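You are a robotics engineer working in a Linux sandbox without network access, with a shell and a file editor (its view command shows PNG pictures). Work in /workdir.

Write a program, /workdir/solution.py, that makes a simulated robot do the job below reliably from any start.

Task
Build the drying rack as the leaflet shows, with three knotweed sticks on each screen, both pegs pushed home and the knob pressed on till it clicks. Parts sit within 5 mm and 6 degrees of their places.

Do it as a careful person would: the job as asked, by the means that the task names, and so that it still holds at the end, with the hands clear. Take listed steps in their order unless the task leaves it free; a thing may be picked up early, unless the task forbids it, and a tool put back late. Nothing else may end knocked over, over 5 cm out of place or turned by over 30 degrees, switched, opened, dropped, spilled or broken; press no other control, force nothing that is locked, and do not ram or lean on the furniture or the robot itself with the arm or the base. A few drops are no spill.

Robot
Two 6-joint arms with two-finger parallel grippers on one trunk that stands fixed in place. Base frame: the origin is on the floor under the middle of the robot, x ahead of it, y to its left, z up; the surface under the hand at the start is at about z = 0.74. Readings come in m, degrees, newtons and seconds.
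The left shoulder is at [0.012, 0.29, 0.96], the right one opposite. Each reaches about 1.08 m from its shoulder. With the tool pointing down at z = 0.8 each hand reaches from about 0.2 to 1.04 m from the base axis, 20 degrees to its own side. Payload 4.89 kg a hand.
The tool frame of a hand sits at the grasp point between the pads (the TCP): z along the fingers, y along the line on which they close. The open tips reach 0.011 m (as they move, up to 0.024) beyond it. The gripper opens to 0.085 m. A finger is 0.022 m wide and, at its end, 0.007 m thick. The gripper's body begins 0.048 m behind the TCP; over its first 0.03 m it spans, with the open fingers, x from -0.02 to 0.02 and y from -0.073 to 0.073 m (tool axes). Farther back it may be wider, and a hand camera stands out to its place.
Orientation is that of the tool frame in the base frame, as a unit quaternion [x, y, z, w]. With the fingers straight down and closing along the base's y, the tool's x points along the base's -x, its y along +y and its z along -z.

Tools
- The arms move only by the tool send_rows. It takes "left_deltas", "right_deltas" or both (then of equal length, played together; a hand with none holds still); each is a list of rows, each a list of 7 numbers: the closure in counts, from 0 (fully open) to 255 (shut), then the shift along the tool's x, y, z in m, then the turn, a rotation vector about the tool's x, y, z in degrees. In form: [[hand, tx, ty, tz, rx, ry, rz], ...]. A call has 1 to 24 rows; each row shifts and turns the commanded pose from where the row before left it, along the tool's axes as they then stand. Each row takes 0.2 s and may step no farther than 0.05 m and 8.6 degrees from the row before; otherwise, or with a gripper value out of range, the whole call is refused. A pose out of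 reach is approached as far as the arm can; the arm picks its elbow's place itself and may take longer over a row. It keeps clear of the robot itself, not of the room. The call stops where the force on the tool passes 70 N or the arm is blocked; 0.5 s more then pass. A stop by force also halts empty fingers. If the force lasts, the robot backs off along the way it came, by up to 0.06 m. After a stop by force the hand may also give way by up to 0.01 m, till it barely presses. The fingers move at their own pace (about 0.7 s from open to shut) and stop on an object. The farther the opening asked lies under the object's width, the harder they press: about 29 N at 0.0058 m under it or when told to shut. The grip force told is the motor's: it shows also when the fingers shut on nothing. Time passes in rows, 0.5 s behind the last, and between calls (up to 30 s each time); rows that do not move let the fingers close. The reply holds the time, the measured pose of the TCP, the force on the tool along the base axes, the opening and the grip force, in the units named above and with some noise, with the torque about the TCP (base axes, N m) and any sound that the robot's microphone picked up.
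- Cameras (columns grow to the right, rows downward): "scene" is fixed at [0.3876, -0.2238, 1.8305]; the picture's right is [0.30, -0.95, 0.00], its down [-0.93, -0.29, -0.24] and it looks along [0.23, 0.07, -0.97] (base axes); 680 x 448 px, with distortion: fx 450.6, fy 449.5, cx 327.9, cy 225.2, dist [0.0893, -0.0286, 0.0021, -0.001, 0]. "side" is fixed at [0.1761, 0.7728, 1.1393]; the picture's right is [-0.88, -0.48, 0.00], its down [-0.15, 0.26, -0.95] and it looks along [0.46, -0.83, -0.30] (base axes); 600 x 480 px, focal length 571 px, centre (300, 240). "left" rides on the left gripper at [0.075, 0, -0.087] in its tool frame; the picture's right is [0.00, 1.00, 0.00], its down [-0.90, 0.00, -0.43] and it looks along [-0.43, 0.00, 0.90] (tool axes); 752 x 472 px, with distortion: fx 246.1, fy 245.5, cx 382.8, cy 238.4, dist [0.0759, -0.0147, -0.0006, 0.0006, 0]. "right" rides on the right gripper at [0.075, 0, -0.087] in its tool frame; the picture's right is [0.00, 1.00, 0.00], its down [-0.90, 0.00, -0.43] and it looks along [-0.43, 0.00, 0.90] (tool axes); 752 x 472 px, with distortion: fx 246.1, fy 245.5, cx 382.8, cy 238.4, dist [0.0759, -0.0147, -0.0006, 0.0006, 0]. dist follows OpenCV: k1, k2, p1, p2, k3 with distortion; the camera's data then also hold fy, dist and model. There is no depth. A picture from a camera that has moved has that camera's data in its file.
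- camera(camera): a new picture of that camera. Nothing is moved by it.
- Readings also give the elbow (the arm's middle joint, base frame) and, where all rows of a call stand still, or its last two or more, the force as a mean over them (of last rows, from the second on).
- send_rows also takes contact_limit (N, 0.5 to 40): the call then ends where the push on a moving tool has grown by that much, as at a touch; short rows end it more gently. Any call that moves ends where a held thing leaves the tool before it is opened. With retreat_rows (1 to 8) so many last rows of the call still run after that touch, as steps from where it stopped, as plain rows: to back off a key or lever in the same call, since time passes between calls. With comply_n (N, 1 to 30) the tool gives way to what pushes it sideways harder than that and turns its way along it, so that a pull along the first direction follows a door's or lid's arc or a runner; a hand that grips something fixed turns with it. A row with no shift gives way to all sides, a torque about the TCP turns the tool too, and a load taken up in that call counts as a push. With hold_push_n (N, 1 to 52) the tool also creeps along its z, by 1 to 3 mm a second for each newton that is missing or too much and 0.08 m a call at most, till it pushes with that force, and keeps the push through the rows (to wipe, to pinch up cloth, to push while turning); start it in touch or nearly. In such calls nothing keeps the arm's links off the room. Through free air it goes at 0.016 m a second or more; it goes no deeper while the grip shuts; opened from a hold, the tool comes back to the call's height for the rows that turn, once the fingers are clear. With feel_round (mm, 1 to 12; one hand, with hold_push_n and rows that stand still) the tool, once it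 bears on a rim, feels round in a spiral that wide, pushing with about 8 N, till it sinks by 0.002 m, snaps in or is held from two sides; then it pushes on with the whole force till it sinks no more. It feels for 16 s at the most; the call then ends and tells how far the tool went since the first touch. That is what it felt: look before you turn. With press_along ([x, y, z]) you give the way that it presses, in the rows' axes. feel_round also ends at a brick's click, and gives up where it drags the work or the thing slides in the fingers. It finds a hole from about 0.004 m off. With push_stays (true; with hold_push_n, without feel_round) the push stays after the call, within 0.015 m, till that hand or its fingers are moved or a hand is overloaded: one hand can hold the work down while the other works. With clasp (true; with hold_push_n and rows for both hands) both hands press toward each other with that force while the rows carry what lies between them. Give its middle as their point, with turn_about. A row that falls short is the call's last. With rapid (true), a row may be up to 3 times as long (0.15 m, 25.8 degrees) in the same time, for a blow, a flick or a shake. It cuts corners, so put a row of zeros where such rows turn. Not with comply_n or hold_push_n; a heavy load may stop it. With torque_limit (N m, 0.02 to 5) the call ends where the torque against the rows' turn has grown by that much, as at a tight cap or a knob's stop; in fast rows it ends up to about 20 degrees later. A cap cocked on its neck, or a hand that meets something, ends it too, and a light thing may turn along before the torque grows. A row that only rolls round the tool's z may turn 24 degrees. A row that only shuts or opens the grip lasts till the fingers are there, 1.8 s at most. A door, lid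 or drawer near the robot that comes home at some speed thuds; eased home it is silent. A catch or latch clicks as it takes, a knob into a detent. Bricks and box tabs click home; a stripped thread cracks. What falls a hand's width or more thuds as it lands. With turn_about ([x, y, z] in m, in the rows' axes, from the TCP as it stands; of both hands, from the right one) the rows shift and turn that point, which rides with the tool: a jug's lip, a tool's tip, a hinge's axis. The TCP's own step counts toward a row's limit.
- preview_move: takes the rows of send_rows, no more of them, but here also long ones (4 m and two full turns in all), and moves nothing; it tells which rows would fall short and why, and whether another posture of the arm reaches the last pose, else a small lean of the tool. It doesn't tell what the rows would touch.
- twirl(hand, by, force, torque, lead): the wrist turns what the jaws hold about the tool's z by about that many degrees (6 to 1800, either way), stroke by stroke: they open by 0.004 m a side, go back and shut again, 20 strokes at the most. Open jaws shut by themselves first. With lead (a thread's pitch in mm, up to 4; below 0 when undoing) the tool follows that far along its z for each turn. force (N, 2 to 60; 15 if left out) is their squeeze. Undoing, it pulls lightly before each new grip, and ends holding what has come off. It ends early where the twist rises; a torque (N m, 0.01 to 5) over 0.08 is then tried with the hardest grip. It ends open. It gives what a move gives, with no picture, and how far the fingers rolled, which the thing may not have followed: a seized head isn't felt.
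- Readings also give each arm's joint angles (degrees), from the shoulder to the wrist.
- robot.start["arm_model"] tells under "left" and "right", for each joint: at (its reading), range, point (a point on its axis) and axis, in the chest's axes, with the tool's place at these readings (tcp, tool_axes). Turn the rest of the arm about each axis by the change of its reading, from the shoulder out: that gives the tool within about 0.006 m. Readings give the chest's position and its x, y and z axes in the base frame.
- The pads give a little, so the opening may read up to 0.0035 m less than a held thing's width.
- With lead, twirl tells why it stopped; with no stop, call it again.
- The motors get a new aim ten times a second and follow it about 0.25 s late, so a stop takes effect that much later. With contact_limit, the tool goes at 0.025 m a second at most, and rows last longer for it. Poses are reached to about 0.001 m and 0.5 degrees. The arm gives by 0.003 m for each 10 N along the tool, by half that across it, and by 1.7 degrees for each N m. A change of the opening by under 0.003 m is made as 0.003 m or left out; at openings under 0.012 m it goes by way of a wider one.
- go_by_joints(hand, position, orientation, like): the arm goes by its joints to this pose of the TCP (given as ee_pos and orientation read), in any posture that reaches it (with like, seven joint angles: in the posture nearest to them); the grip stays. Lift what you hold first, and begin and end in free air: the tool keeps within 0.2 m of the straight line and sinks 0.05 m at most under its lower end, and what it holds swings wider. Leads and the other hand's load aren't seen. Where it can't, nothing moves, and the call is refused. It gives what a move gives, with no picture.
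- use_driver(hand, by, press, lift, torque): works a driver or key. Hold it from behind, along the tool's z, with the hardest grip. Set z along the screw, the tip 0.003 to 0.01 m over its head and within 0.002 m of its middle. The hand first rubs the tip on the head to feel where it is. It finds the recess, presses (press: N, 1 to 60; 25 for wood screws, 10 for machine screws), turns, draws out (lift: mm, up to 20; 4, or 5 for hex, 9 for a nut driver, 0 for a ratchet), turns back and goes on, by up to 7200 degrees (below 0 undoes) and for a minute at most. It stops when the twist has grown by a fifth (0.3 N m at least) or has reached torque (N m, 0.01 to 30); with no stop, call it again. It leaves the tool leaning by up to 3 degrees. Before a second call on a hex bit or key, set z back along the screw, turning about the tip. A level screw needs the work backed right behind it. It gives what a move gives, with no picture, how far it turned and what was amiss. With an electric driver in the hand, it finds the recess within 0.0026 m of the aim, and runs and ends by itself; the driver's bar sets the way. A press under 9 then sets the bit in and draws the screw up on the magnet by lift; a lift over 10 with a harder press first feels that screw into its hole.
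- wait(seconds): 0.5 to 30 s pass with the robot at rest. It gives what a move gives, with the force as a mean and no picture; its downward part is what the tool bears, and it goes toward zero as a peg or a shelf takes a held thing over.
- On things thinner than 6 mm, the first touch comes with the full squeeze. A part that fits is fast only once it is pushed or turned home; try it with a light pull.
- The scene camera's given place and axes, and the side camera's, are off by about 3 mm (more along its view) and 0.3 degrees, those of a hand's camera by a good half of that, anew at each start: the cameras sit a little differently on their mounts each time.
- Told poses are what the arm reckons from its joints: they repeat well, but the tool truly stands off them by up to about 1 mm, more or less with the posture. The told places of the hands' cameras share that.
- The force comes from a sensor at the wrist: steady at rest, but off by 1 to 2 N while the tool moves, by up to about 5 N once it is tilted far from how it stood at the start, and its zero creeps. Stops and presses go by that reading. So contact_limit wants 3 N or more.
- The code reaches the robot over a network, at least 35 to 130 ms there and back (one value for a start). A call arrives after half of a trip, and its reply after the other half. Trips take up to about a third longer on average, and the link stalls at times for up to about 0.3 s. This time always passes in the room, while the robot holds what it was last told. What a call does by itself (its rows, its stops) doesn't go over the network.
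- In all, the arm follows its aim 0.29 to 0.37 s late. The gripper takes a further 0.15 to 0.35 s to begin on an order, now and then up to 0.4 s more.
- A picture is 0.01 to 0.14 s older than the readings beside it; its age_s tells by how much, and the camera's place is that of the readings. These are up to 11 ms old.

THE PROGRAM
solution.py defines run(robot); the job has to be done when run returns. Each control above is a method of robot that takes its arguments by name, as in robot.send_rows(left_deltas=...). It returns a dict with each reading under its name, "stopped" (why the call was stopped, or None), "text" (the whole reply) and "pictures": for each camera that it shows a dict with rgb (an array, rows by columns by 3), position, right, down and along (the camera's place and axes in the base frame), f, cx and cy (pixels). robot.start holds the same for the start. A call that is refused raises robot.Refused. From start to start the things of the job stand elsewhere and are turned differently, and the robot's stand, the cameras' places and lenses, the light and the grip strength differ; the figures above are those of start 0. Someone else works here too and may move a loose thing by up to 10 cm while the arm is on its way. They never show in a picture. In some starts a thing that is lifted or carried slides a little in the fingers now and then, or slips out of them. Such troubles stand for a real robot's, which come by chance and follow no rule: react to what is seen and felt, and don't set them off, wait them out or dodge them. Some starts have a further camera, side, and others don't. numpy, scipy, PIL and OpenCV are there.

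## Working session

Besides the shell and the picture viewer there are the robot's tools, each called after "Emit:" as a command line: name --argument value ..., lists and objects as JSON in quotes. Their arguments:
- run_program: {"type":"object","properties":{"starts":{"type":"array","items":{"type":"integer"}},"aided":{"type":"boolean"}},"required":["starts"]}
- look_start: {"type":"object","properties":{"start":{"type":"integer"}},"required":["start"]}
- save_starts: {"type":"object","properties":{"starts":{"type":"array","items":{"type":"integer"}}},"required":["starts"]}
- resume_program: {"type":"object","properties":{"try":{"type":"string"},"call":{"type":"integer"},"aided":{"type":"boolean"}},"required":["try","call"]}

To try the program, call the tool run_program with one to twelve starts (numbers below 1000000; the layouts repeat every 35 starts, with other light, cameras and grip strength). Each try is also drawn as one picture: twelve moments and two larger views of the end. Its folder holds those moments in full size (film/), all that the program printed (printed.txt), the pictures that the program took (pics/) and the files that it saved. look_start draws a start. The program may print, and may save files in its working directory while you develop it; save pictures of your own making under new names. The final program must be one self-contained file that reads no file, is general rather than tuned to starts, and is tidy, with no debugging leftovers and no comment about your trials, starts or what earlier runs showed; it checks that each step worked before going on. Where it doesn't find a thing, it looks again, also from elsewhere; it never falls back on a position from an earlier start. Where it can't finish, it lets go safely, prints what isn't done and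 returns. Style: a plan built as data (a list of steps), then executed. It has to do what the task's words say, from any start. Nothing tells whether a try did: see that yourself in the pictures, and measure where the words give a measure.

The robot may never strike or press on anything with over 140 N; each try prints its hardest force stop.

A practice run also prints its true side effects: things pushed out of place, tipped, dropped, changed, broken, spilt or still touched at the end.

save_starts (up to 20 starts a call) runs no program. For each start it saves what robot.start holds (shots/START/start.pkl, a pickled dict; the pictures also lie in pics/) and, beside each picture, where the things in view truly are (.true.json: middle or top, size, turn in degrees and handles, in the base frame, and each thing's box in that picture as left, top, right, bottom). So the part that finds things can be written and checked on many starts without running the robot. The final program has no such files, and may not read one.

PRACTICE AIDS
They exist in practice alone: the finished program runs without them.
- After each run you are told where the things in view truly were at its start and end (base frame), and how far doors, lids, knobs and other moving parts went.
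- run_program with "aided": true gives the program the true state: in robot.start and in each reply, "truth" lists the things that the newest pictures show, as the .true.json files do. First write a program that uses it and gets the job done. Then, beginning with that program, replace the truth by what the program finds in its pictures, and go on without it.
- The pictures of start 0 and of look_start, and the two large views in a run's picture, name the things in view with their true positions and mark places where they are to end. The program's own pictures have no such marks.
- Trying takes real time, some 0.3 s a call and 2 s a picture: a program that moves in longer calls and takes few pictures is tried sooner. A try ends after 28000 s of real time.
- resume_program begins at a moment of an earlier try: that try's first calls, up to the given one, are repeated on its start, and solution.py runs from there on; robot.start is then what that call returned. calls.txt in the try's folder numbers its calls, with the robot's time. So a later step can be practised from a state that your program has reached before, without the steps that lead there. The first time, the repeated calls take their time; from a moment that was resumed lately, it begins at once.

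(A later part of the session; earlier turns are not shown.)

Emit:
run_program --starts '[194,196,197,198,199,201,202,203,204,205,207,209]'

```text
start 194: the program ran to its end; ended at 805 s after 494 calls; force stops 0; side effects: none; picture: runs/028_start194/film.png
truly, at the start (base frame, m): drying rack base middle [0.764, -0.214, 0.756], turned -91.0 degrees; rack side middle [0.585, -0.594, 0.848], turned -90.0 degrees; rack side middle [0.735, -0.586, 0.848], turned 90.0 degrees; top rail middle [0.66, -0.515, 0.755], turned 0.0 degrees; peeled knotweed stick middle [0.479, -0.38, 0.748], turned -88.0 degrees; peeled knotweed stick middle [0.567, -0.405, 0.757], turned -90.0 degrees; peeled knotweed stick middle [0.598, -0.405, 0.757], turned -90.0 degrees; peeled knotweed stick middle [0.629, -0.405, 0.757], turned -90.0 degrees; peeled knotweed stick middle [0.66, -0.405, 0.757], turned -90.0 degrees; peeled knotweed stick middle [0.617, -0.284, 0.748], turned 19.0 degrees; peeled knotweed stick middle [0.722, -0.405, 0.757], turned -90.0 degrees; peeled knotweed stick middle [0.753, -0.405, 0.757], turned -90.0 degrees; peeled knotweed stick middle [0.841, -0.464, 0.754], turned -176.0 degrees; slatted screen middle [0.547, 0.011, 0.76], turned -166.0 degrees; slatted screen middle [0.719, 0.006, 0.76], turned -89.0 degrees; slatted screen middle [0.717, 0.159, 0.76], turned -89.0 degrees
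truly, at the end (base frame, m): drying rack base middle [0.764, -0.214, 0.756], turned -91.0 degrees; rack side middle [0.765, -0.152, 0.846], turned -91.0 degrees; rack side middle [0.763, -0.275, 0.846], turned 89.0 degrees; top rail middle [0.765, -0.213, 0.92], turned 89.0 degrees; peeled knotweed stick middle [0.731, -0.213, 0.884], turned -91.0 degrees; peeled knotweed stick middle [0.799, -0.214, 0.842], turned -91.0 degrees; peeled knotweed stick middle [0.765, -0.214, 0.842], turned -91.0 degrees; peeled knotweed stick middle [0.73, -0.213, 0.842], turned -91.0 degrees; peeled knotweed stick middle [0.731, -0.213, 0.8], turned -91.0 degrees; peeled knotweed stick middle [0.799, -0.213, 0.884], turned 89.0 degrees; peeled knotweed stick middle [0.799, -0.214, 0.8], turned -91.0 degrees; peeled knotweed stick middle [0.765, -0.214, 0.8], turned -91.0 degrees; peeled knotweed stick middle [0.765, -0.215, 0.884], turned -91.0 degrees; slatted screen middle [0.752, -0.214, 0.883], turned -91.0 degrees; slatted screen middle [0.753, -0.214, 0.799], turned -91.0 degrees; slatted screen middle [0.752, -0.213, 0.841], turned -91.0 degrees
fit the first side: the side has slipped out of the fingers
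The drying rack is built.

start 196: the program ran to its end; ended at 469 s after 274 calls; force stops 0; side effects: dr side0 is still touched; picture: runs/028_start196/film.png
truly, at the start (base frame, m): drying rack base middle [0.717, -0.178, 0.756], turned 177.0 degrees; rack side middle [0.585, -0.544, 0.848], turned -90.0 degrees; rack side middle [0.735, -0.536, 0.848], turned 90.0 degrees; top rail middle [0.702, -0.454, 0.755], turned 178.0 degrees; peeled knotweed stick middle [0.69, -0.605, 0.748], turned 6.0 degrees; peeled knotweed stick middle [0.566, -0.355, 0.757], turned -90.0 degrees; peeled knotweed stick middle [0.597, -0.355, 0.757], turned -90.0 degrees; peeled knotweed stick middle [0.628, -0.355, 0.757], turned -90.0 degrees; peeled knotweed stick middle [0.659, -0.355, 0.757], turned -90.0 degrees; peeled knotweed stick middle [0.69, -0.355, 0.757], turned -90.0 degrees; peeled knotweed stick middle [0.721, -0.355, 0.757], turned -90.0 degrees; peeled knotweed stick middle [0.832, -0.322, 0.748], turned 90.0 degrees; peeled knotweed stick middle [0.783, -0.355, 0.757], turned -90.0 degrees; slatted screen middle [0.585, 0.029, 0.76], turned -94.0 degrees; slatted screen middle [0.738, -0.005, 0.76], turned -89.0 degrees; slatted screen middle [0.798, 0.173, 0.76], turned 174.0 degrees
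truly, at the end (base frame, m): drying rack base middle [0.735, -0.177, 0.756], turned 176.0 degrees; rack side middle [0.784, -0.18, 0.901], turned 176.0 degrees; rack side middle [0.801, -0.181, 0.847], turned 176.0 degrees; top rail middle [0.702, -0.454, 0.755], turned 178.0 degrees; peeled knotweed stick middle [0.69, -0.605, 0.748], turned 6.0 degrees; peeled knotweed stick middle [0.566, -0.355, 0.757], turned -90.0 degrees; peeled knotweed stick middle [0.597, -0.355, 0.757], turned -90.0 degrees; peeled knotweed stick middle [0.628, -0.355, 0.757], turned -90.0 degrees; peeled knotweed stick middle [0.659, -0.355, 0.757], turned -90.0 degrees; peeled knotweed stick middle [0.69, -0.355, 0.757], turned -90.0 degrees; peeled knotweed stick middle [0.721, -0.355, 0.757], turned -90.0 degrees; peeled knotweed stick middle [0.832, -0.322, 0.748], turned 90.0 degrees; peeled knotweed stick middle [0.783, -0.355, 0.757], turned -90.0 degrees; slatted screen middle [0.585, 0.029, 0.76], turned -94.0 degrees; slatted screen middle [0.738, -0.005, 0.76], turned -89.0 degrees; slatted screen middle [0.798, 0.173, 0.76], turned 174.0 degrees
fit the first side: the rack is not where it was
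fit the first side: no free way was found
fit the first side: the rack is not where it was
fit the first side: the rack is not where it was
fit the first side: the rack is not where it was
fit the first side: the rack is not where it was
fit the first side: the rack is not where it was
fit the first side: the rack is not where it was
fit the first side: the rack is not where it was
fit the first side: the rack is not where it was
no free way was found
no free way was found
no free way was found
Not done: fit the first side; fit the second side; fit the bottom screen; fit the front stick of the bottom screen; fit the middle stick of the bottom screen; fit the back stick of the bottom screen; fit the middle screen; fit the front stick of the middle screen; fit the middle stick of the middle screen; fit the back stick of the middle screen; fit the top screen; fit the front stick of the top screen; fit the middle stick of the top screen; fit the back stick of the top screen; fit the rail; fit the first peg; push home the first peg; fit the second peg; push home the second peg; fit the knob; press on the knob

start 197: the program ran to its end; ended at 698 s after 426 calls; force stops 0; side effects: none; picture: runs/028_start197/film.png
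truly, at the start (base frame, m): drying rack base middle [0.664, -0.088, 0.756], turned -14.0 degrees; rack side middle [0.526, -0.496, 0.848], turned -91.0 degrees; rack side middle [0.676, -0.49, 0.848], turned 89.0 degrees; top rail middle [0.602, -0.418, 0.755], turned -1.0 degrees; peeled knotweed stick middle [0.475, -0.048, 0.748], turned 144.0 degrees; peeled knotweed stick middle [0.5, -0.213, 0.748], turned 19.0 degrees; peeled knotweed stick middle [0.541, -0.307, 0.757], turned -91.0 degrees; peeled knotweed stick middle [0.572, -0.307, 0.757], turned -91.0 degrees; peeled knotweed stick middle [0.603, -0.308, 0.757], turned -91.0 degrees; peeled knotweed stick middle [0.634, -0.308, 0.757], turned -91.0 degrees; peeled knotweed stick middle [0.665, -0.309, 0.757], turned -91.0 degrees; peeled knotweed stick middle [0.696, -0.309, 0.757], turned -91.0 degrees; peeled knotweed stick middle [0.798, -0.316, 0.748], turned -86.0 degrees; slatted screen middle [0.506, 0.103, 0.76], turned 26.0 degrees; slatted screen middle [0.686, 0.081, 0.76], turned 88.0 degrees; slatted screen middle [0.68, 0.253, 0.76], turned -90.0 degrees
truly, at the end (base frame, m): drying rack base middle [0.665, -0.088, 0.756], turned -14.0 degrees; rack side middle [0.605, -0.074, 0.846], turned -14.0 degrees; rack side middle [0.725, -0.103, 0.846], turned 166.0 degrees; top rail middle [0.665, -0.088, 0.92], turned -14.0 degrees; peeled knotweed stick middle [0.673, -0.056, 0.8], turned 166.0 degrees; peeled knotweed stick middle [0.672, -0.055, 0.842], turned -14.0 degrees; peeled knotweed stick middle [0.656, -0.121, 0.884], turned -14.0 degrees; peeled knotweed stick middle [0.665, -0.088, 0.884], turned -14.0 degrees; peeled knotweed stick middle [0.674, -0.056, 0.884],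 turned -14.0 degrees; peeled knotweed stick middle [0.658, -0.122, 0.842], turned -14.0 degrees; peeled knotweed stick middle [0.664, -0.087, 0.842], turned -14.0 degrees; peeled knotweed stick middle [0.657, -0.121, 0.8], turned -14.0 degrees; peeled knotweed stick middle [0.664, -0.089, 0.8], turned -14.0 degrees; slatted screen middle [0.667, -0.076, 0.883], turned 166.0 degrees; slatted screen middle [0.668, -0.077, 0.799], turned 166.0 degrees; slatted screen middle [0.668, -0.076, 0.841], turned 166.0 degrees
The drying rack is built.

start 198: the program ran to its end; ended at 660 s after 421 calls; force stops 0; side effects: none; picture: runs/028_start198/film.png
truly, at the start (base frame, m): drying rack base middle [0.686, -0.097, 0.756], turned -89.0 degrees; rack side middle [0.535, -0.494, 0.848], turned -90.0 degrees; rack side middle [0.685, -0.486, 0.848], turned 90.0 degrees; top rail middle [0.61, -0.415, 0.755], turned 0.0 degrees; peeled knotweed stick middle [0.581, -0.581, 0.748], turned 129.0 degrees; peeled knotweed stick middle [0.516, -0.305, 0.757], turned -90.0 degrees; peeled knotweed stick middle [0.547, -0.305, 0.757], turned -90.0 degrees; peeled knotweed stick middle [0.578, -0.305, 0.757], turned -90.0 degrees; peeled knotweed stick middle [0.537, -0.211, 0.748], turned 8.0 degrees; peeled knotweed stick middle [0.64, -0.305, 0.757], turned -90.0 degrees; peeled knotweed stick middle [0.671, -0.305, 0.757], turned -90.0 degrees; peeled knotweed stick middle [0.781, -0.202, 0.748], turned 91.0 degrees; peeled knotweed stick middle [0.733, -0.305, 0.757], turned -90.0 degrees; slatted screen middle [0.546, 0.098, 0.76], turned -87.0 degrees; slatted screen middle [0.693, 0.106, 0.76], turned -87.0 degrees; slatted screen middle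 [0.685, 0.259, 0.76], turned -87.0 degrees
truly, at the end (base frame, m): drying rack base middle [0.686, -0.097, 0.756], turned -89.0 degrees; rack side middle [0.686, -0.035, 0.846], turned -89.0 degrees; rack side middle [0.688, -0.159, 0.846], turned 91.0 degrees; top rail middle [0.687, -0.097, 0.92], turned 91.0 degrees; peeled knotweed stick middle [0.653, -0.1, 0.842], turned 91.0 degrees; peeled knotweed stick middle [0.687, -0.097, 0.842], turned -89.0 degrees; peeled knotweed stick middle [0.722, -0.097, 0.842], turned -89.0 degrees; peeled knotweed stick middle [0.653, -0.098, 0.884], turned -89.0 degrees; peeled knotweed stick middle [0.721, -0.096, 0.8], turned 91.0 degrees; peeled knotweed stick middle [0.721, -0.096, 0.884], turned -89.0 degrees; peeled knotweed stick middle [0.686, -0.097, 0.884], turned -89.0 degrees; peeled knotweed stick middle [0.653, -0.097, 0.8], turned 91.0 degrees; peeled knotweed stick middle [0.687, -0.098, 0.8], turned -89.0 degrees; slatted screen middle [0.675, -0.097, 0.841], turned -89.0 degrees; slatted screen middle [0.675, -0.098, 0.799], turned -89.0 degrees; slatted screen middle [0.675, -0.097, 0.883], turned -89.0 degrees
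The drying rack is built.

start 199: the program ran to its end; ended at 658 s after 418 calls; force stops 0; side effects: none; picture: runs/028_start199/film.png
truly, at the start (base frame, m): drying rack base middle [0.731, -0.156, 0.756], turned -88.0 degrees; rack side middle [0.585, -0.544, 0.848], turned -90.0 degrees; rack side middle [0.735, -0.536, 0.848], turned 90.0 degrees; top rail middle [0.66, -0.465, 0.755], turned 0.0 degrees; peeled knotweed stick middle [0.49, -0.296, 0.748], turned 92.0 degrees; peeled knotweed stick middle [0.566, -0.355, 0.757], turned -90.0 degrees; peeled knotweed stick middle [0.597, -0.355, 0.757], turned -90.0 degrees; peeled knotweed stick middle [0.628, -0.355, 0.757], turned -90.0 degrees; peeled knotweed stick middle [0.659, -0.355, 0.757], turned -90.0 degrees; peeled knotweed stick middle [0.69, -0.355, 0.757], turned -90.0 degrees; peeled knotweed stick middle [0.598, -0.23, 0.748], turned -96.0 degrees; peeled knotweed stick middle [0.832, -0.397, 0.748], turned -101.0 degrees; peeled knotweed stick middle [0.783, -0.355, 0.757], turned -90.0 degrees; slatted screen middle [0.562, 0.008, 0.76], turned 109.0 degrees; slatted screen middle [0.734, 0.045, 0.76], turned -90.0 degrees; slatted screen middle [0.769, 0.203, 0.76], turned 89.0 degrees
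truly, at the end (base frame, m): drying rack base middle [0.731, -0.156, 0.756], turned -88.0 degrees; rack side middle [0.729, -0.094, 0.846], turned -88.0 degrees; rack side middle [0.733, -0.218, 0.846], turned 92.0 degrees; top rail middle [0.732, -0.155, 0.92], turned 92.0 degrees; peeled knotweed stick middle [0.765, -0.154, 0.8], turned 92.0 degrees; peeled knotweed stick middle [0.697, -0.156, 0.842], turned -88.0 degrees; peeled knotweed stick middle [0.732, -0.155, 0.842], turned -88.0 degrees; peeled knotweed stick middle [0.765, -0.154, 0.842], turned -88.0 degrees; peeled knotweed stick middle [0.697, -0.157, 0.884], turned -88.0 degrees; peeled knotweed stick middle [0.732, -0.156, 0.884], turned -88.0 degrees; peeled knotweed stick middle [0.698, -0.156, 0.8], turned -88.0 degrees; peeled knotweed stick middle [0.766, -0.152, 0.884], turned -88.0 degrees; peeled knotweed stick middle [0.732, -0.155, 0.8], turned 92.0 degrees; slatted screen middle [0.719, -0.156, 0.841], turned -88.0 degrees; slatted screen middle [0.72, -0.156, 0.799], turned -88.0 degrees; slatted screen middle [0.72, -0.156, 0.883], turned -88.0 degrees
The drying rack is built.

start 201: the program ran to its end; ended at 682 s after 432 calls; force stops 0; side effects: none; picture: runs/028_start201/film.png
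truly, at the start (base frame, m): drying rack base middle [0.591, -0.21, 0.756], turned -93.0 degrees; rack side middle [0.416, -0.603, 0.848], turned -90.0 degrees; rack side middle [0.566, -0.596, 0.848], turned 90.0 degrees; top rail middle [0.492, -0.524, 0.755], turned 0.0 degrees; peeled knotweed stick middle [0.351, -0.159, 0.748], turned 56.0 degrees; peeled knotweed stick middle [0.398, -0.414, 0.757], turned -90.0 degrees; peeled knotweed stick middle [0.429, -0.414, 0.757], turned -90.0 degrees; peeled knotweed stick middle [0.46, -0.414, 0.757], turned -90.0 degrees; peeled knotweed stick middle [0.416, -0.319, 0.748], turned 3.0 degrees; peeled knotweed stick middle [0.458, -0.284, 0.748], turned -179.0 degrees; peeled knotweed stick middle [0.553, -0.415, 0.757], turned -90.0 degrees; peeled knotweed stick middle [0.584, -0.415, 0.757], turned -90.0 degrees; peeled knotweed stick middle [0.704, -0.449, 0.748], turned 87.0 degrees; slatted screen middle [0.403, -0.007, 0.76], turned -75.0 degrees; slatted screen middle [0.58, 0.0, 0.76], turned -90.0 degrees; slatted screen middle [0.58, 0.153, 0.76], turned -90.0 degrees
truly, at the end (base frame, m): drying rack base middle [0.591, -0.21, 0.756], turned -93.0 degrees; rack side middle [0.588, -0.272, 0.846], turned 87.0 degrees; rack side middle [0.596, -0.148, 0.846], turned -94.0 degrees; top rail middle [0.593, -0.21, 0.92], turned 87.0 degrees; peeled knotweed stick middle [0.593, -0.21, 0.842], turned 87.0 degrees; peeled knotweed stick middle [0.626, -0.212, 0.884], turned -94.0 degrees; peeled knotweed stick middle [0.592, -0.209, 0.884], turned -94.0 degrees; peeled knotweed stick middle [0.559, -0.208, 0.8], turned -93.0 degrees; peeled knotweed stick middle [0.559, -0.208, 0.842], turned 87.0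 degrees; peeled knotweed stick middle [0.593, -0.211, 0.8], turned 87.0 degrees; peeled knotweed stick middle [0.559, -0.208, 0.884], turned -94.0 degrees; peeled knotweed stick middle [0.626, -0.21, 0.842], turned -94.0 degrees; peeled knotweed stick middle [0.626, -0.212, 0.8], turned 86.0 degrees; slatted screen middle [0.58, -0.21, 0.841], turned -94.0 degrees; slatted screen middle [0.58, -0.209, 0.799], turned -93.0 degrees; slatted screen middle [0.58, -0.209, 0.883], turned -94.0 degrees
The drying rack is built.

start 202: the program ran to its end; ended at 700 s after 458 calls; force stops 0; side effects: none; picture: runs/028_start202/film.png
truly, at the start (base frame, m): drying rack base middle [0.755, -0.105, 0.756], turned -92.0 degrees; rack side middle [0.578, -0.501, 0.848], turned -90.0 degrees; rack side middle [0.728, -0.494, 0.848], turned 90.0 degrees; top rail middle [0.653, -0.422, 0.755], turned 0.0 degrees; peeled knotweed stick middle [0.53, -0.312, 0.757], turned -90.0 degrees; peeled knotweed stick middle [0.561, -0.312, 0.757], turned -90.0 degrees; peeled knotweed stick middle [0.592, -0.312, 0.757], turned -90.0 degrees; peeled knotweed stick middle [0.623, -0.312, 0.757], turned -90.0 degrees; peeled knotweed stick middle [0.832, -0.276, 0.748], turned 87.0 degrees; peeled knotweed stick middle [0.703, -0.258, 0.757], turned -174.0 degrees; peeled knotweed stick middle [0.85, -0.377, 0.753], turned 15.0 degrees; peeled knotweed stick middle [0.62, -0.182, 0.748], turned -149.0 degrees; peeled knotweed stick middle [0.778, -0.313, 0.757], turned -90.0 degrees; slatted screen middle [0.572, 0.046, 0.76], turned 13.0 degrees; slatted screen middle [0.736, 0.102, 0.76], turned -90.0 degrees; slatted screen middle [0.735, 0.255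, 0.76], turned -90.0 degrees
truly, at the end (base frame, m): drying rack base middle [0.755, -0.105, 0.756], turned -92.0 degrees; rack side middle [0.758, -0.043, 0.846], turned -92.0 degrees; rack side middle [0.753, -0.167, 0.846], turned 88.0 degrees; top rail middle [0.756, -0.105, 0.92], turned 88.0 degrees; peeled knotweed stick middle [0.722, -0.102, 0.884], turned -92.0 degrees; peeled knotweed stick middle [0.755, -0.104, 0.884], turned -92.0 degrees; peeled knotweed stick middle [0.79, -0.107, 0.884], turned -92.0 degrees; peeled knotweed stick middle [0.79, -0.106, 0.8], turned -92.0 degrees; peeled knotweed stick middle [0.756, -0.106, 0.8], turned 88.0 degrees; peeled knotweed stick middle [0.789, -0.106, 0.842], turned -93.0 degrees; peeled knotweed stick middle [0.756, -0.106, 0.842], turned 87.0 degrees; peeled knotweed stick middle [0.722, -0.104, 0.842], turned -92.0 degrees; peeled knotweed stick middle [0.722, -0.103, 0.8], turned -92.0 degrees; slatted screen middle [0.743, -0.105, 0.883], turned -92.0 degrees; slatted screen middle [0.743, -0.105, 0.799], turned -92.0 degrees; slatted screen middle [0.744, -0.104, 0.841], turned -92.0 degrees
fit the second peg: stopped on the way (out of reach)
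The drying rack is built.

start 203: the program ran to its end; ended at 1380 s after 863 calls; force stops 0; side effects: none; picture: runs/028_start203/film.png
truly, at the start (base frame, m): drying rack base middle [0.635, -0.11, 0.756], turned -90.0 degrees; rack side middle [0.485, -0.494, 0.848], turned -90.0 degrees; rack side middle [0.635, -0.486, 0.848], turned 90.0 degrees; top rail middle [0.519, -0.429, 0.755], turned 2.0 degrees; peeled knotweed stick middle [0.635, -0.56, 0.748], turned -19.0 degrees; peeled knotweed stick middle [0.466, -0.305, 0.757], turned -90.0 degrees; peeled knotweed stick middle [0.497, -0.305, 0.757], turned -90.0 degrees; peeled knotweed stick middle [0.528, -0.305, 0.757], turned -90.0 degrees; peeled knotweed stick middle [0.559, -0.305, 0.757], turned -90.0 degrees; peeled knotweed stick middle [0.727, -0.294, 0.748], turned -99.0 degrees; peeled knotweed stick middle [0.508, -0.205, 0.748], turned 16.0 degrees; peeled knotweed stick middle [0.652, -0.305, 0.757], turned -90.0 degrees; peeled knotweed stick middle [0.728, -0.394, 0.754], turned -159.0 degrees; slatted screen middle [0.45, 0.033, 0.76], turned 69.0 degrees; slatted screen middle [0.67, 0.076, 0.76], turned -3.0 degrees; slatted screen middle [0.626, 0.235, 0.76], turned -91.0 degrees
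truly, at the end (base frame, m): drying rack base middle [0.637, -0.112, 0.756], turned -92.0 degrees; rack side middle [0.64, -0.029, 0.848], turned -92.0 degrees; rack side middle [0.635, -0.17, 0.846], turned 88.0 degrees; top rail middle [0.637, -0.104, 0.921], turned 88.0 degrees; peeled knotweed stick middle [0.672, -0.098, 0.824], turned 89.0 degrees; peeled knotweed stick middle [0.604, -0.097, 0.827], turned -91.0 degrees; peeled knotweed stick middle [0.672, -0.103, 0.804], turned -92.0 degrees; peeled knotweed stick middle [0.639, -0.102, 0.804], turned -92.0 degrees; peeled knotweed stick middle [0.605, -0.101, 0.805], turned -92.0 degrees; peeled knotweed stick middle [0.638, -0.097, 0.825], turned -91.0 degrees; peeled knotweed stick middle [0.637, -0.102, 0.784], turned 88.0 degrees; peeled knotweed stick middle [0.671, -0.105, 0.784], turned -92.0 degrees; peeled knotweed stick middle [0.603, -0.102, 0.784], turned -92.0 degrees; slatted screen middle [0.626, -0.103, 0.804], turned -92.0 degrees; slatted screen middle [0.625, -0.103, 0.783], turned -92.0 degrees; slatted screen middle [0.625, -0.1, 0.825], turned -91.0 degrees
fit the bottom screen: the screen has slipped out of the fingers
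fit the bottom screen: the screen is not where it was
fit the top screen: the screen is not where it was
fit the first peg: the peg does not go in
fit the first peg: a pose is out of reach
fit the first peg: a pose is out of reach
fit the first peg: the rack is not where it was
push home the first peg: the peg has not gone home
push home the first peg: the peg has not gone home
fit the first peg: the peg is not where it was
fit the first peg: the rack is not where it was
fit the first peg: the peg has slipped out of the fingers
fit the first peg: the peg was not gripped
fit the first peg: the peg does not go in
fit the first peg: the peg does not go in
Not done: fit the first peg; push home the first peg; fit the second peg; push home the second peg; fit the knob; press on the knob

start 204: the program ran to its end; ended at 699 s after 434 calls; force stops 0; side effects: none; picture: runs/028_start204/film.png
truly, at the start (base frame, m): drying rack base middle [0.685, -0.11, 0.756], turned -90.0 degrees; rack side middle [0.52, -0.505, 0.848], turned -92.0 degrees; rack side middle [0.67, -0.502, 0.848], turned 88.0 degrees; top rail middle [0.597, -0.428, 0.755], turned -2.0 degrees; peeled knotweed stick middle [0.476, -0.315, 0.757], turned -92.0 degrees; peeled knotweed stick middle [0.507, -0.316, 0.757], turned -92.0 degrees; peeled knotweed stick middle [0.538, -0.317, 0.757], turned -92.0 degrees; peeled knotweed stick middle [0.569, -0.318, 0.757], turned -92.0 degrees; peeled knotweed stick middle [0.546, -0.187, 0.748], turned -43.0 degrees; peeled knotweed stick middle [0.747, -0.347, 0.757], turned 94.0 degrees; peeled knotweed stick middle [0.662, -0.32, 0.757], turned -92.0 degrees; peeled knotweed stick middle [0.802, -0.1, 0.748], turned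 -86.0 degrees; peeled knotweed stick middle [0.496, -0.105, 0.748], turned 11.0 degrees; slatted screen middle [0.509, 0.078, 0.76], turned 76.0 degrees; slatted screen middle [0.684, 0.11, 0.76], turned -89.0 degrees; slatted screen middle [0.682, 0.263, 0.76], turned -89.0 degrees
truly, at the end (base frame, m): drying rack base middle [0.685, -0.11, 0.756], turned -90.0 degrees; rack side middle [0.686, -0.048, 0.846], turned -90.0 degrees; rack side middle [0.686, -0.171, 0.846], turned 90.0 degrees; top rail middle [0.686, -0.109, 0.92], turned 90.0 degrees; peeled knotweed stick middle [0.651, -0.11, 0.884], turned -90.0 degrees; peeled knotweed stick middle [0.72, -0.11, 0.884], turned -90.0 degrees; peeled knotweed stick middle [0.685, -0.11, 0.884], turned -90.0 degrees; peeled knotweed stick middle [0.685, -0.109, 0.842], turned -90.0 degrees; peeled knotweed stick middle [0.652, -0.11, 0.8], turned -90.0 degrees; peeled knotweed stick middle [0.719, -0.11, 0.842], turned 90.0 degrees; peeled knotweed stick middle [0.651, -0.109, 0.842], turned -90.0 degrees; peeled knotweed stick middle [0.721, -0.11, 0.8], turned -90.0 degrees; peeled knotweed stick middle [0.687, -0.11, 0.8], turned -90.0 degrees; slatted screen middle [0.674, -0.11, 0.841], turned -90.0 degrees; slatted screen middle [0.674, -0.109, 0.799], turned -90.0 degrees; slatted screen middle [0.674, -0.11, 0.883], turned -90.0 degrees
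The drying rack is built.

start 205: the program ran to its end; ended at 707 s after 429 calls; force stops 0; side effects: none; picture: runs/028_start205/film.png
truly, at the start (base frame, m): drying rack base middle [0.735, -0.06, 0.756], turned -90.0 degrees; rack side middle [0.585, -0.444, 0.848], turned -90.0 degrees; rack side middle [0.735, -0.436, 0.848], turned 90.0 degrees; top rail middle [0.66, -0.365, 0.755], turned 0.0 degrees; peeled knotweed stick middle [0.554, -0.15, 0.753], turned -64.0 degrees; peeled knotweed stick middle [0.566, -0.255, 0.757], turned -90.0 degrees; peeled knotweed stick middle [0.597, -0.255, 0.757], turned -90.0 degrees; peeled knotweed stick middle [0.628, -0.255, 0.757], turned -90.0 degrees; peeled knotweed stick middle [0.659, -0.255, 0.757], turned -90.0 degrees; peeled knotweed stick middle [0.838, -0.15, 0.748], turned -91.0 degrees; peeled knotweed stick middle [0.863, -0.334, 0.748], turned -94.0 degrees; peeled knotweed stick middle [0.864, 0.018, 0.748], turned 87.0 degrees; peeled knotweed stick middle [0.783, -0.255, 0.757], turned -90.0 degrees; slatted screen middle [0.553, 0.135, 0.76], turned 134.0 degrees; slatted screen middle [0.734, 0.148, 0.76], turned -90.0 degrees; slatted screen middle [0.735, 0.301, 0.76], turned -90.0 degrees
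truly, at the end (base frame, m): drying rack base middle [0.735, -0.06, 0.756], turned -90.0 degrees; rack side middle [0.735, 0.002, 0.846], turned -90.0 degrees; rack side middle [0.736, -0.121, 0.846], turned 90.0 degrees; top rail middle [0.736, -0.06, 0.92], turned 90.0 degrees; peeled knotweed stick middle [0.702, -0.06, 0.8], turned -90.0 degrees; peeled knotweed stick middle [0.736, -0.058, 0.884], turned -90.0 degrees; peeled knotweed stick middle [0.77, -0.06, 0.884], turned -90.0 degrees; peeled knotweed stick middle [0.701, -0.059, 0.884], turned -90.0 degrees; peeled knotweed stick middle [0.769, -0.06, 0.842], turned -90.0 degrees; peeled knotweed stick middle [0.702, -0.061, 0.842], turned -90.0 degrees; peeled knotweed stick middle [0.769, -0.059, 0.8], turned -90.0 degrees; peeled knotweed stick middle [0.736, -0.06, 0.842], turned 90.0 degrees; peeled knotweed stick middle [0.736, -0.06, 0.8], turned -90.0 degrees; slatted screen middle [0.723, -0.059, 0.883], turned -90.0 degrees; slatted screen middle [0.724, -0.059, 0.799], turned -90.0 degrees; slatted screen middle [0.723, -0.059, 0.841], turned -90.0 degrees
The drying rack is built.

start 207: the program ran to its end; ended at 715 s after 432 calls; force stops 0; side effects: none; picture: runs/028_start207/film.png
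truly, at the start (base frame, m): drying rack base middle [0.666, -0.107, 0.756], turned -94.0 degrees; rack side middle [0.467, -0.507, 0.848], turned -93.0 degrees; rack side middle [0.617, -0.508, 0.848], turned 87.0 degrees; top rail middle [0.592, -0.43, 0.755], turned 2.0 degrees; peeled knotweed stick middle [0.368, -0.21, 0.748], turned 54.0 degrees; peeled knotweed stick middle [0.511, -0.187, 0.748], turned -32.0 degrees; peeled knotweed stick middle [0.49, -0.319, 0.757], turned -93.0 degrees; peeled knotweed stick middle [0.521, -0.321, 0.757], turned -93.0 degrees; peeled knotweed stick middle [0.552, -0.323, 0.757], turned -93.0 degrees; peeled knotweed stick middle [0.583, -0.325, 0.757], turned -93.0 degrees; peeled knotweed stick middle [0.614, -0.326, 0.757], turned -93.0 degrees; peeled knotweed stick middle [0.645, -0.328, 0.757], turned -93.0 degrees; peeled knotweed stick middle [0.676, -0.33, 0.757], turned -93.0 degrees; slatted screen middle [0.5, 0.098, 0.76], turned -92.0 degrees; slatted screen middle [0.647, 0.093, 0.76], turned -92.0 degrees; slatted screen middle [0.652, 0.246, 0.76], turned -92.0 degrees
truly, at the end (base frame, m): drying rack base middle [0.666, -0.107, 0.756], turned -94.0 degrees; rack side middle [0.671, -0.045, 0.846], turned -94.0 degrees; rack side middle [0.662, -0.168, 0.846], turned 86.0 degrees; top rail middle [0.667, -0.107, 0.92], turned 86.0 degrees; peeled knotweed stick middle [0.667, -0.106, 0.8], turned 86.0 degrees; peeled knotweed stick middle [0.633, -0.105, 0.8], turned -94.0 degrees; peeled knotweed stick middle [0.701, -0.108, 0.8], turned -94.0 degrees; peeled knotweed stick middle [0.666, -0.108, 0.842], turned -94.0 degrees; peeled knotweed stick middle [0.633, -0.105, 0.842], turned -94.0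 degrees; peeled knotweed stick middle [0.701, -0.11, 0.884], turned -94.0 degrees; peeled knotweed stick middle [0.667, -0.108, 0.884], turned -94.0 degrees; peeled knotweed stick middle [0.632, -0.104, 0.884], turned -94.0 degrees; peeled knotweed stick middle [0.701, -0.11, 0.842], turned -94.0 degrees; slatted screen middle [0.655, -0.106, 0.841], turned -94.0 degrees; slatted screen middle [0.654, -0.106, 0.799], turned -94.0 degrees; slatted screen middle [0.654, -0.106, 0.883], turned -94.0 degrees
The drying rack is built.

start 209: the program ran to its end; ended at 779 s after 474 calls; force stops 0; side effects: none; picture: runs/028_start209/film.png
truly, at the start (base frame, m): drying rack base middle [0.635, -0.11, 0.756], turned -90.0 degrees; rack side middle [0.498, -0.507, 0.848], turned -91.0 degrees; rack side middle [0.648, -0.502, 0.848], turned 89.0 degrees; top rail middle [0.575, -0.43, 0.755], turned -1.0 degrees; peeled knotweed stick middle [0.392, -0.459, 0.748], turned 86.0 degrees; peeled knotweed stick middle [0.483, -0.318, 0.757], turned -91.0 degrees; peeled knotweed stick middle [0.514, -0.318, 0.757], turned -91.0 degrees; peeled knotweed stick middle [0.545, -0.319, 0.757], turned -91.0 degrees; peeled knotweed stick middle [0.576, -0.32, 0.757], turned -91.0 degrees; peeled knotweed stick middle [0.503, -0.18, 0.748], turned 158.0 degrees; peeled knotweed stick middle [0.638, -0.321, 0.757], turned -91.0 degrees; peeled knotweed stick middle [0.744, -0.055, 0.748], turned -91.0 degrees; peeled knotweed stick middle [0.734, -0.184, 0.748], turned -96.0 degrees; slatted screen middle [0.445, 0.097, 0.76], turned -17.0 degrees; slatted screen middle [0.63, 0.1, 0.76], turned -90.0 degrees; slatted screen middle [0.63,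 0.253, 0.76], turned -90.0 degrees
truly, at the end (base frame, m): drying rack base middle [0.635, -0.11, 0.756], turned -90.0 degrees; rack side middle [0.636, -0.048, 0.846], turned -90.0 degrees; rack side middle [0.636, -0.171, 0.846], turned 90.0 degrees; top rail middle [0.636, -0.109, 0.92], turned 90.0 degrees; peeled knotweed stick middle [0.602, -0.109, 0.842], turned 90.0 degrees; peeled knotweed stick middle [0.67, -0.109, 0.8], turned -90.0 degrees; peeled knotweed stick middle [0.636, -0.11, 0.8], turned 90.0 degrees; peeled knotweed stick middle [0.602, -0.109, 0.884], turned -90.0 degrees; peeled knotweed stick middle [0.669, -0.109, 0.842], turned -90.0 degrees; peeled knotweed stick middle [0.602, -0.109, 0.8], turned -90.0 degrees; peeled knotweed stick middle [0.636, -0.109, 0.842], turned -90.0 degrees; peeled knotweed stick middle [0.636, -0.11, 0.884], turned -90.0 degrees; peeled knotweed stick middle [0.67, -0.11, 0.884], turned -90.0 degrees; slatted screen middle [0.624, -0.11, 0.799], turned -90.0 degrees; slatted screen middle [0.624, -0.109, 0.841], turned -90.0 degrees; slatted screen middle [0.624, -0.109, 0.883], turned -90.0 degrees
fit the middle screen: the screen is not where it was
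The drying rack is built.
```

```bash
cd /workdir; wc -l src/*; ls runs/028_start196 | head -30
```

```text
   206 src/a_geo.py
    93 src/b_shapes.py
   272 src/c_vis.py
   258 src/d_find.py
   162 src/e_arm.py
   157 src/f_plan.py
   193 src/g_world.py
   192 src/h_choose.py
   185 src/i_look.py
   291 src/j_job.py
   124 src/z_dev.py
  2133 total
calls.txt
film
film.png
log.txt
pics
printed.txt
solution.py
state_0.pkl
state_105.pkl
state_124.pkl
state_143.pkl
state_161.pkl
state_180.pkl
state_199.pkl
state_224.pkl
state_26.pkl
state_49.pkl
state_87.pkl
views.pkl
```

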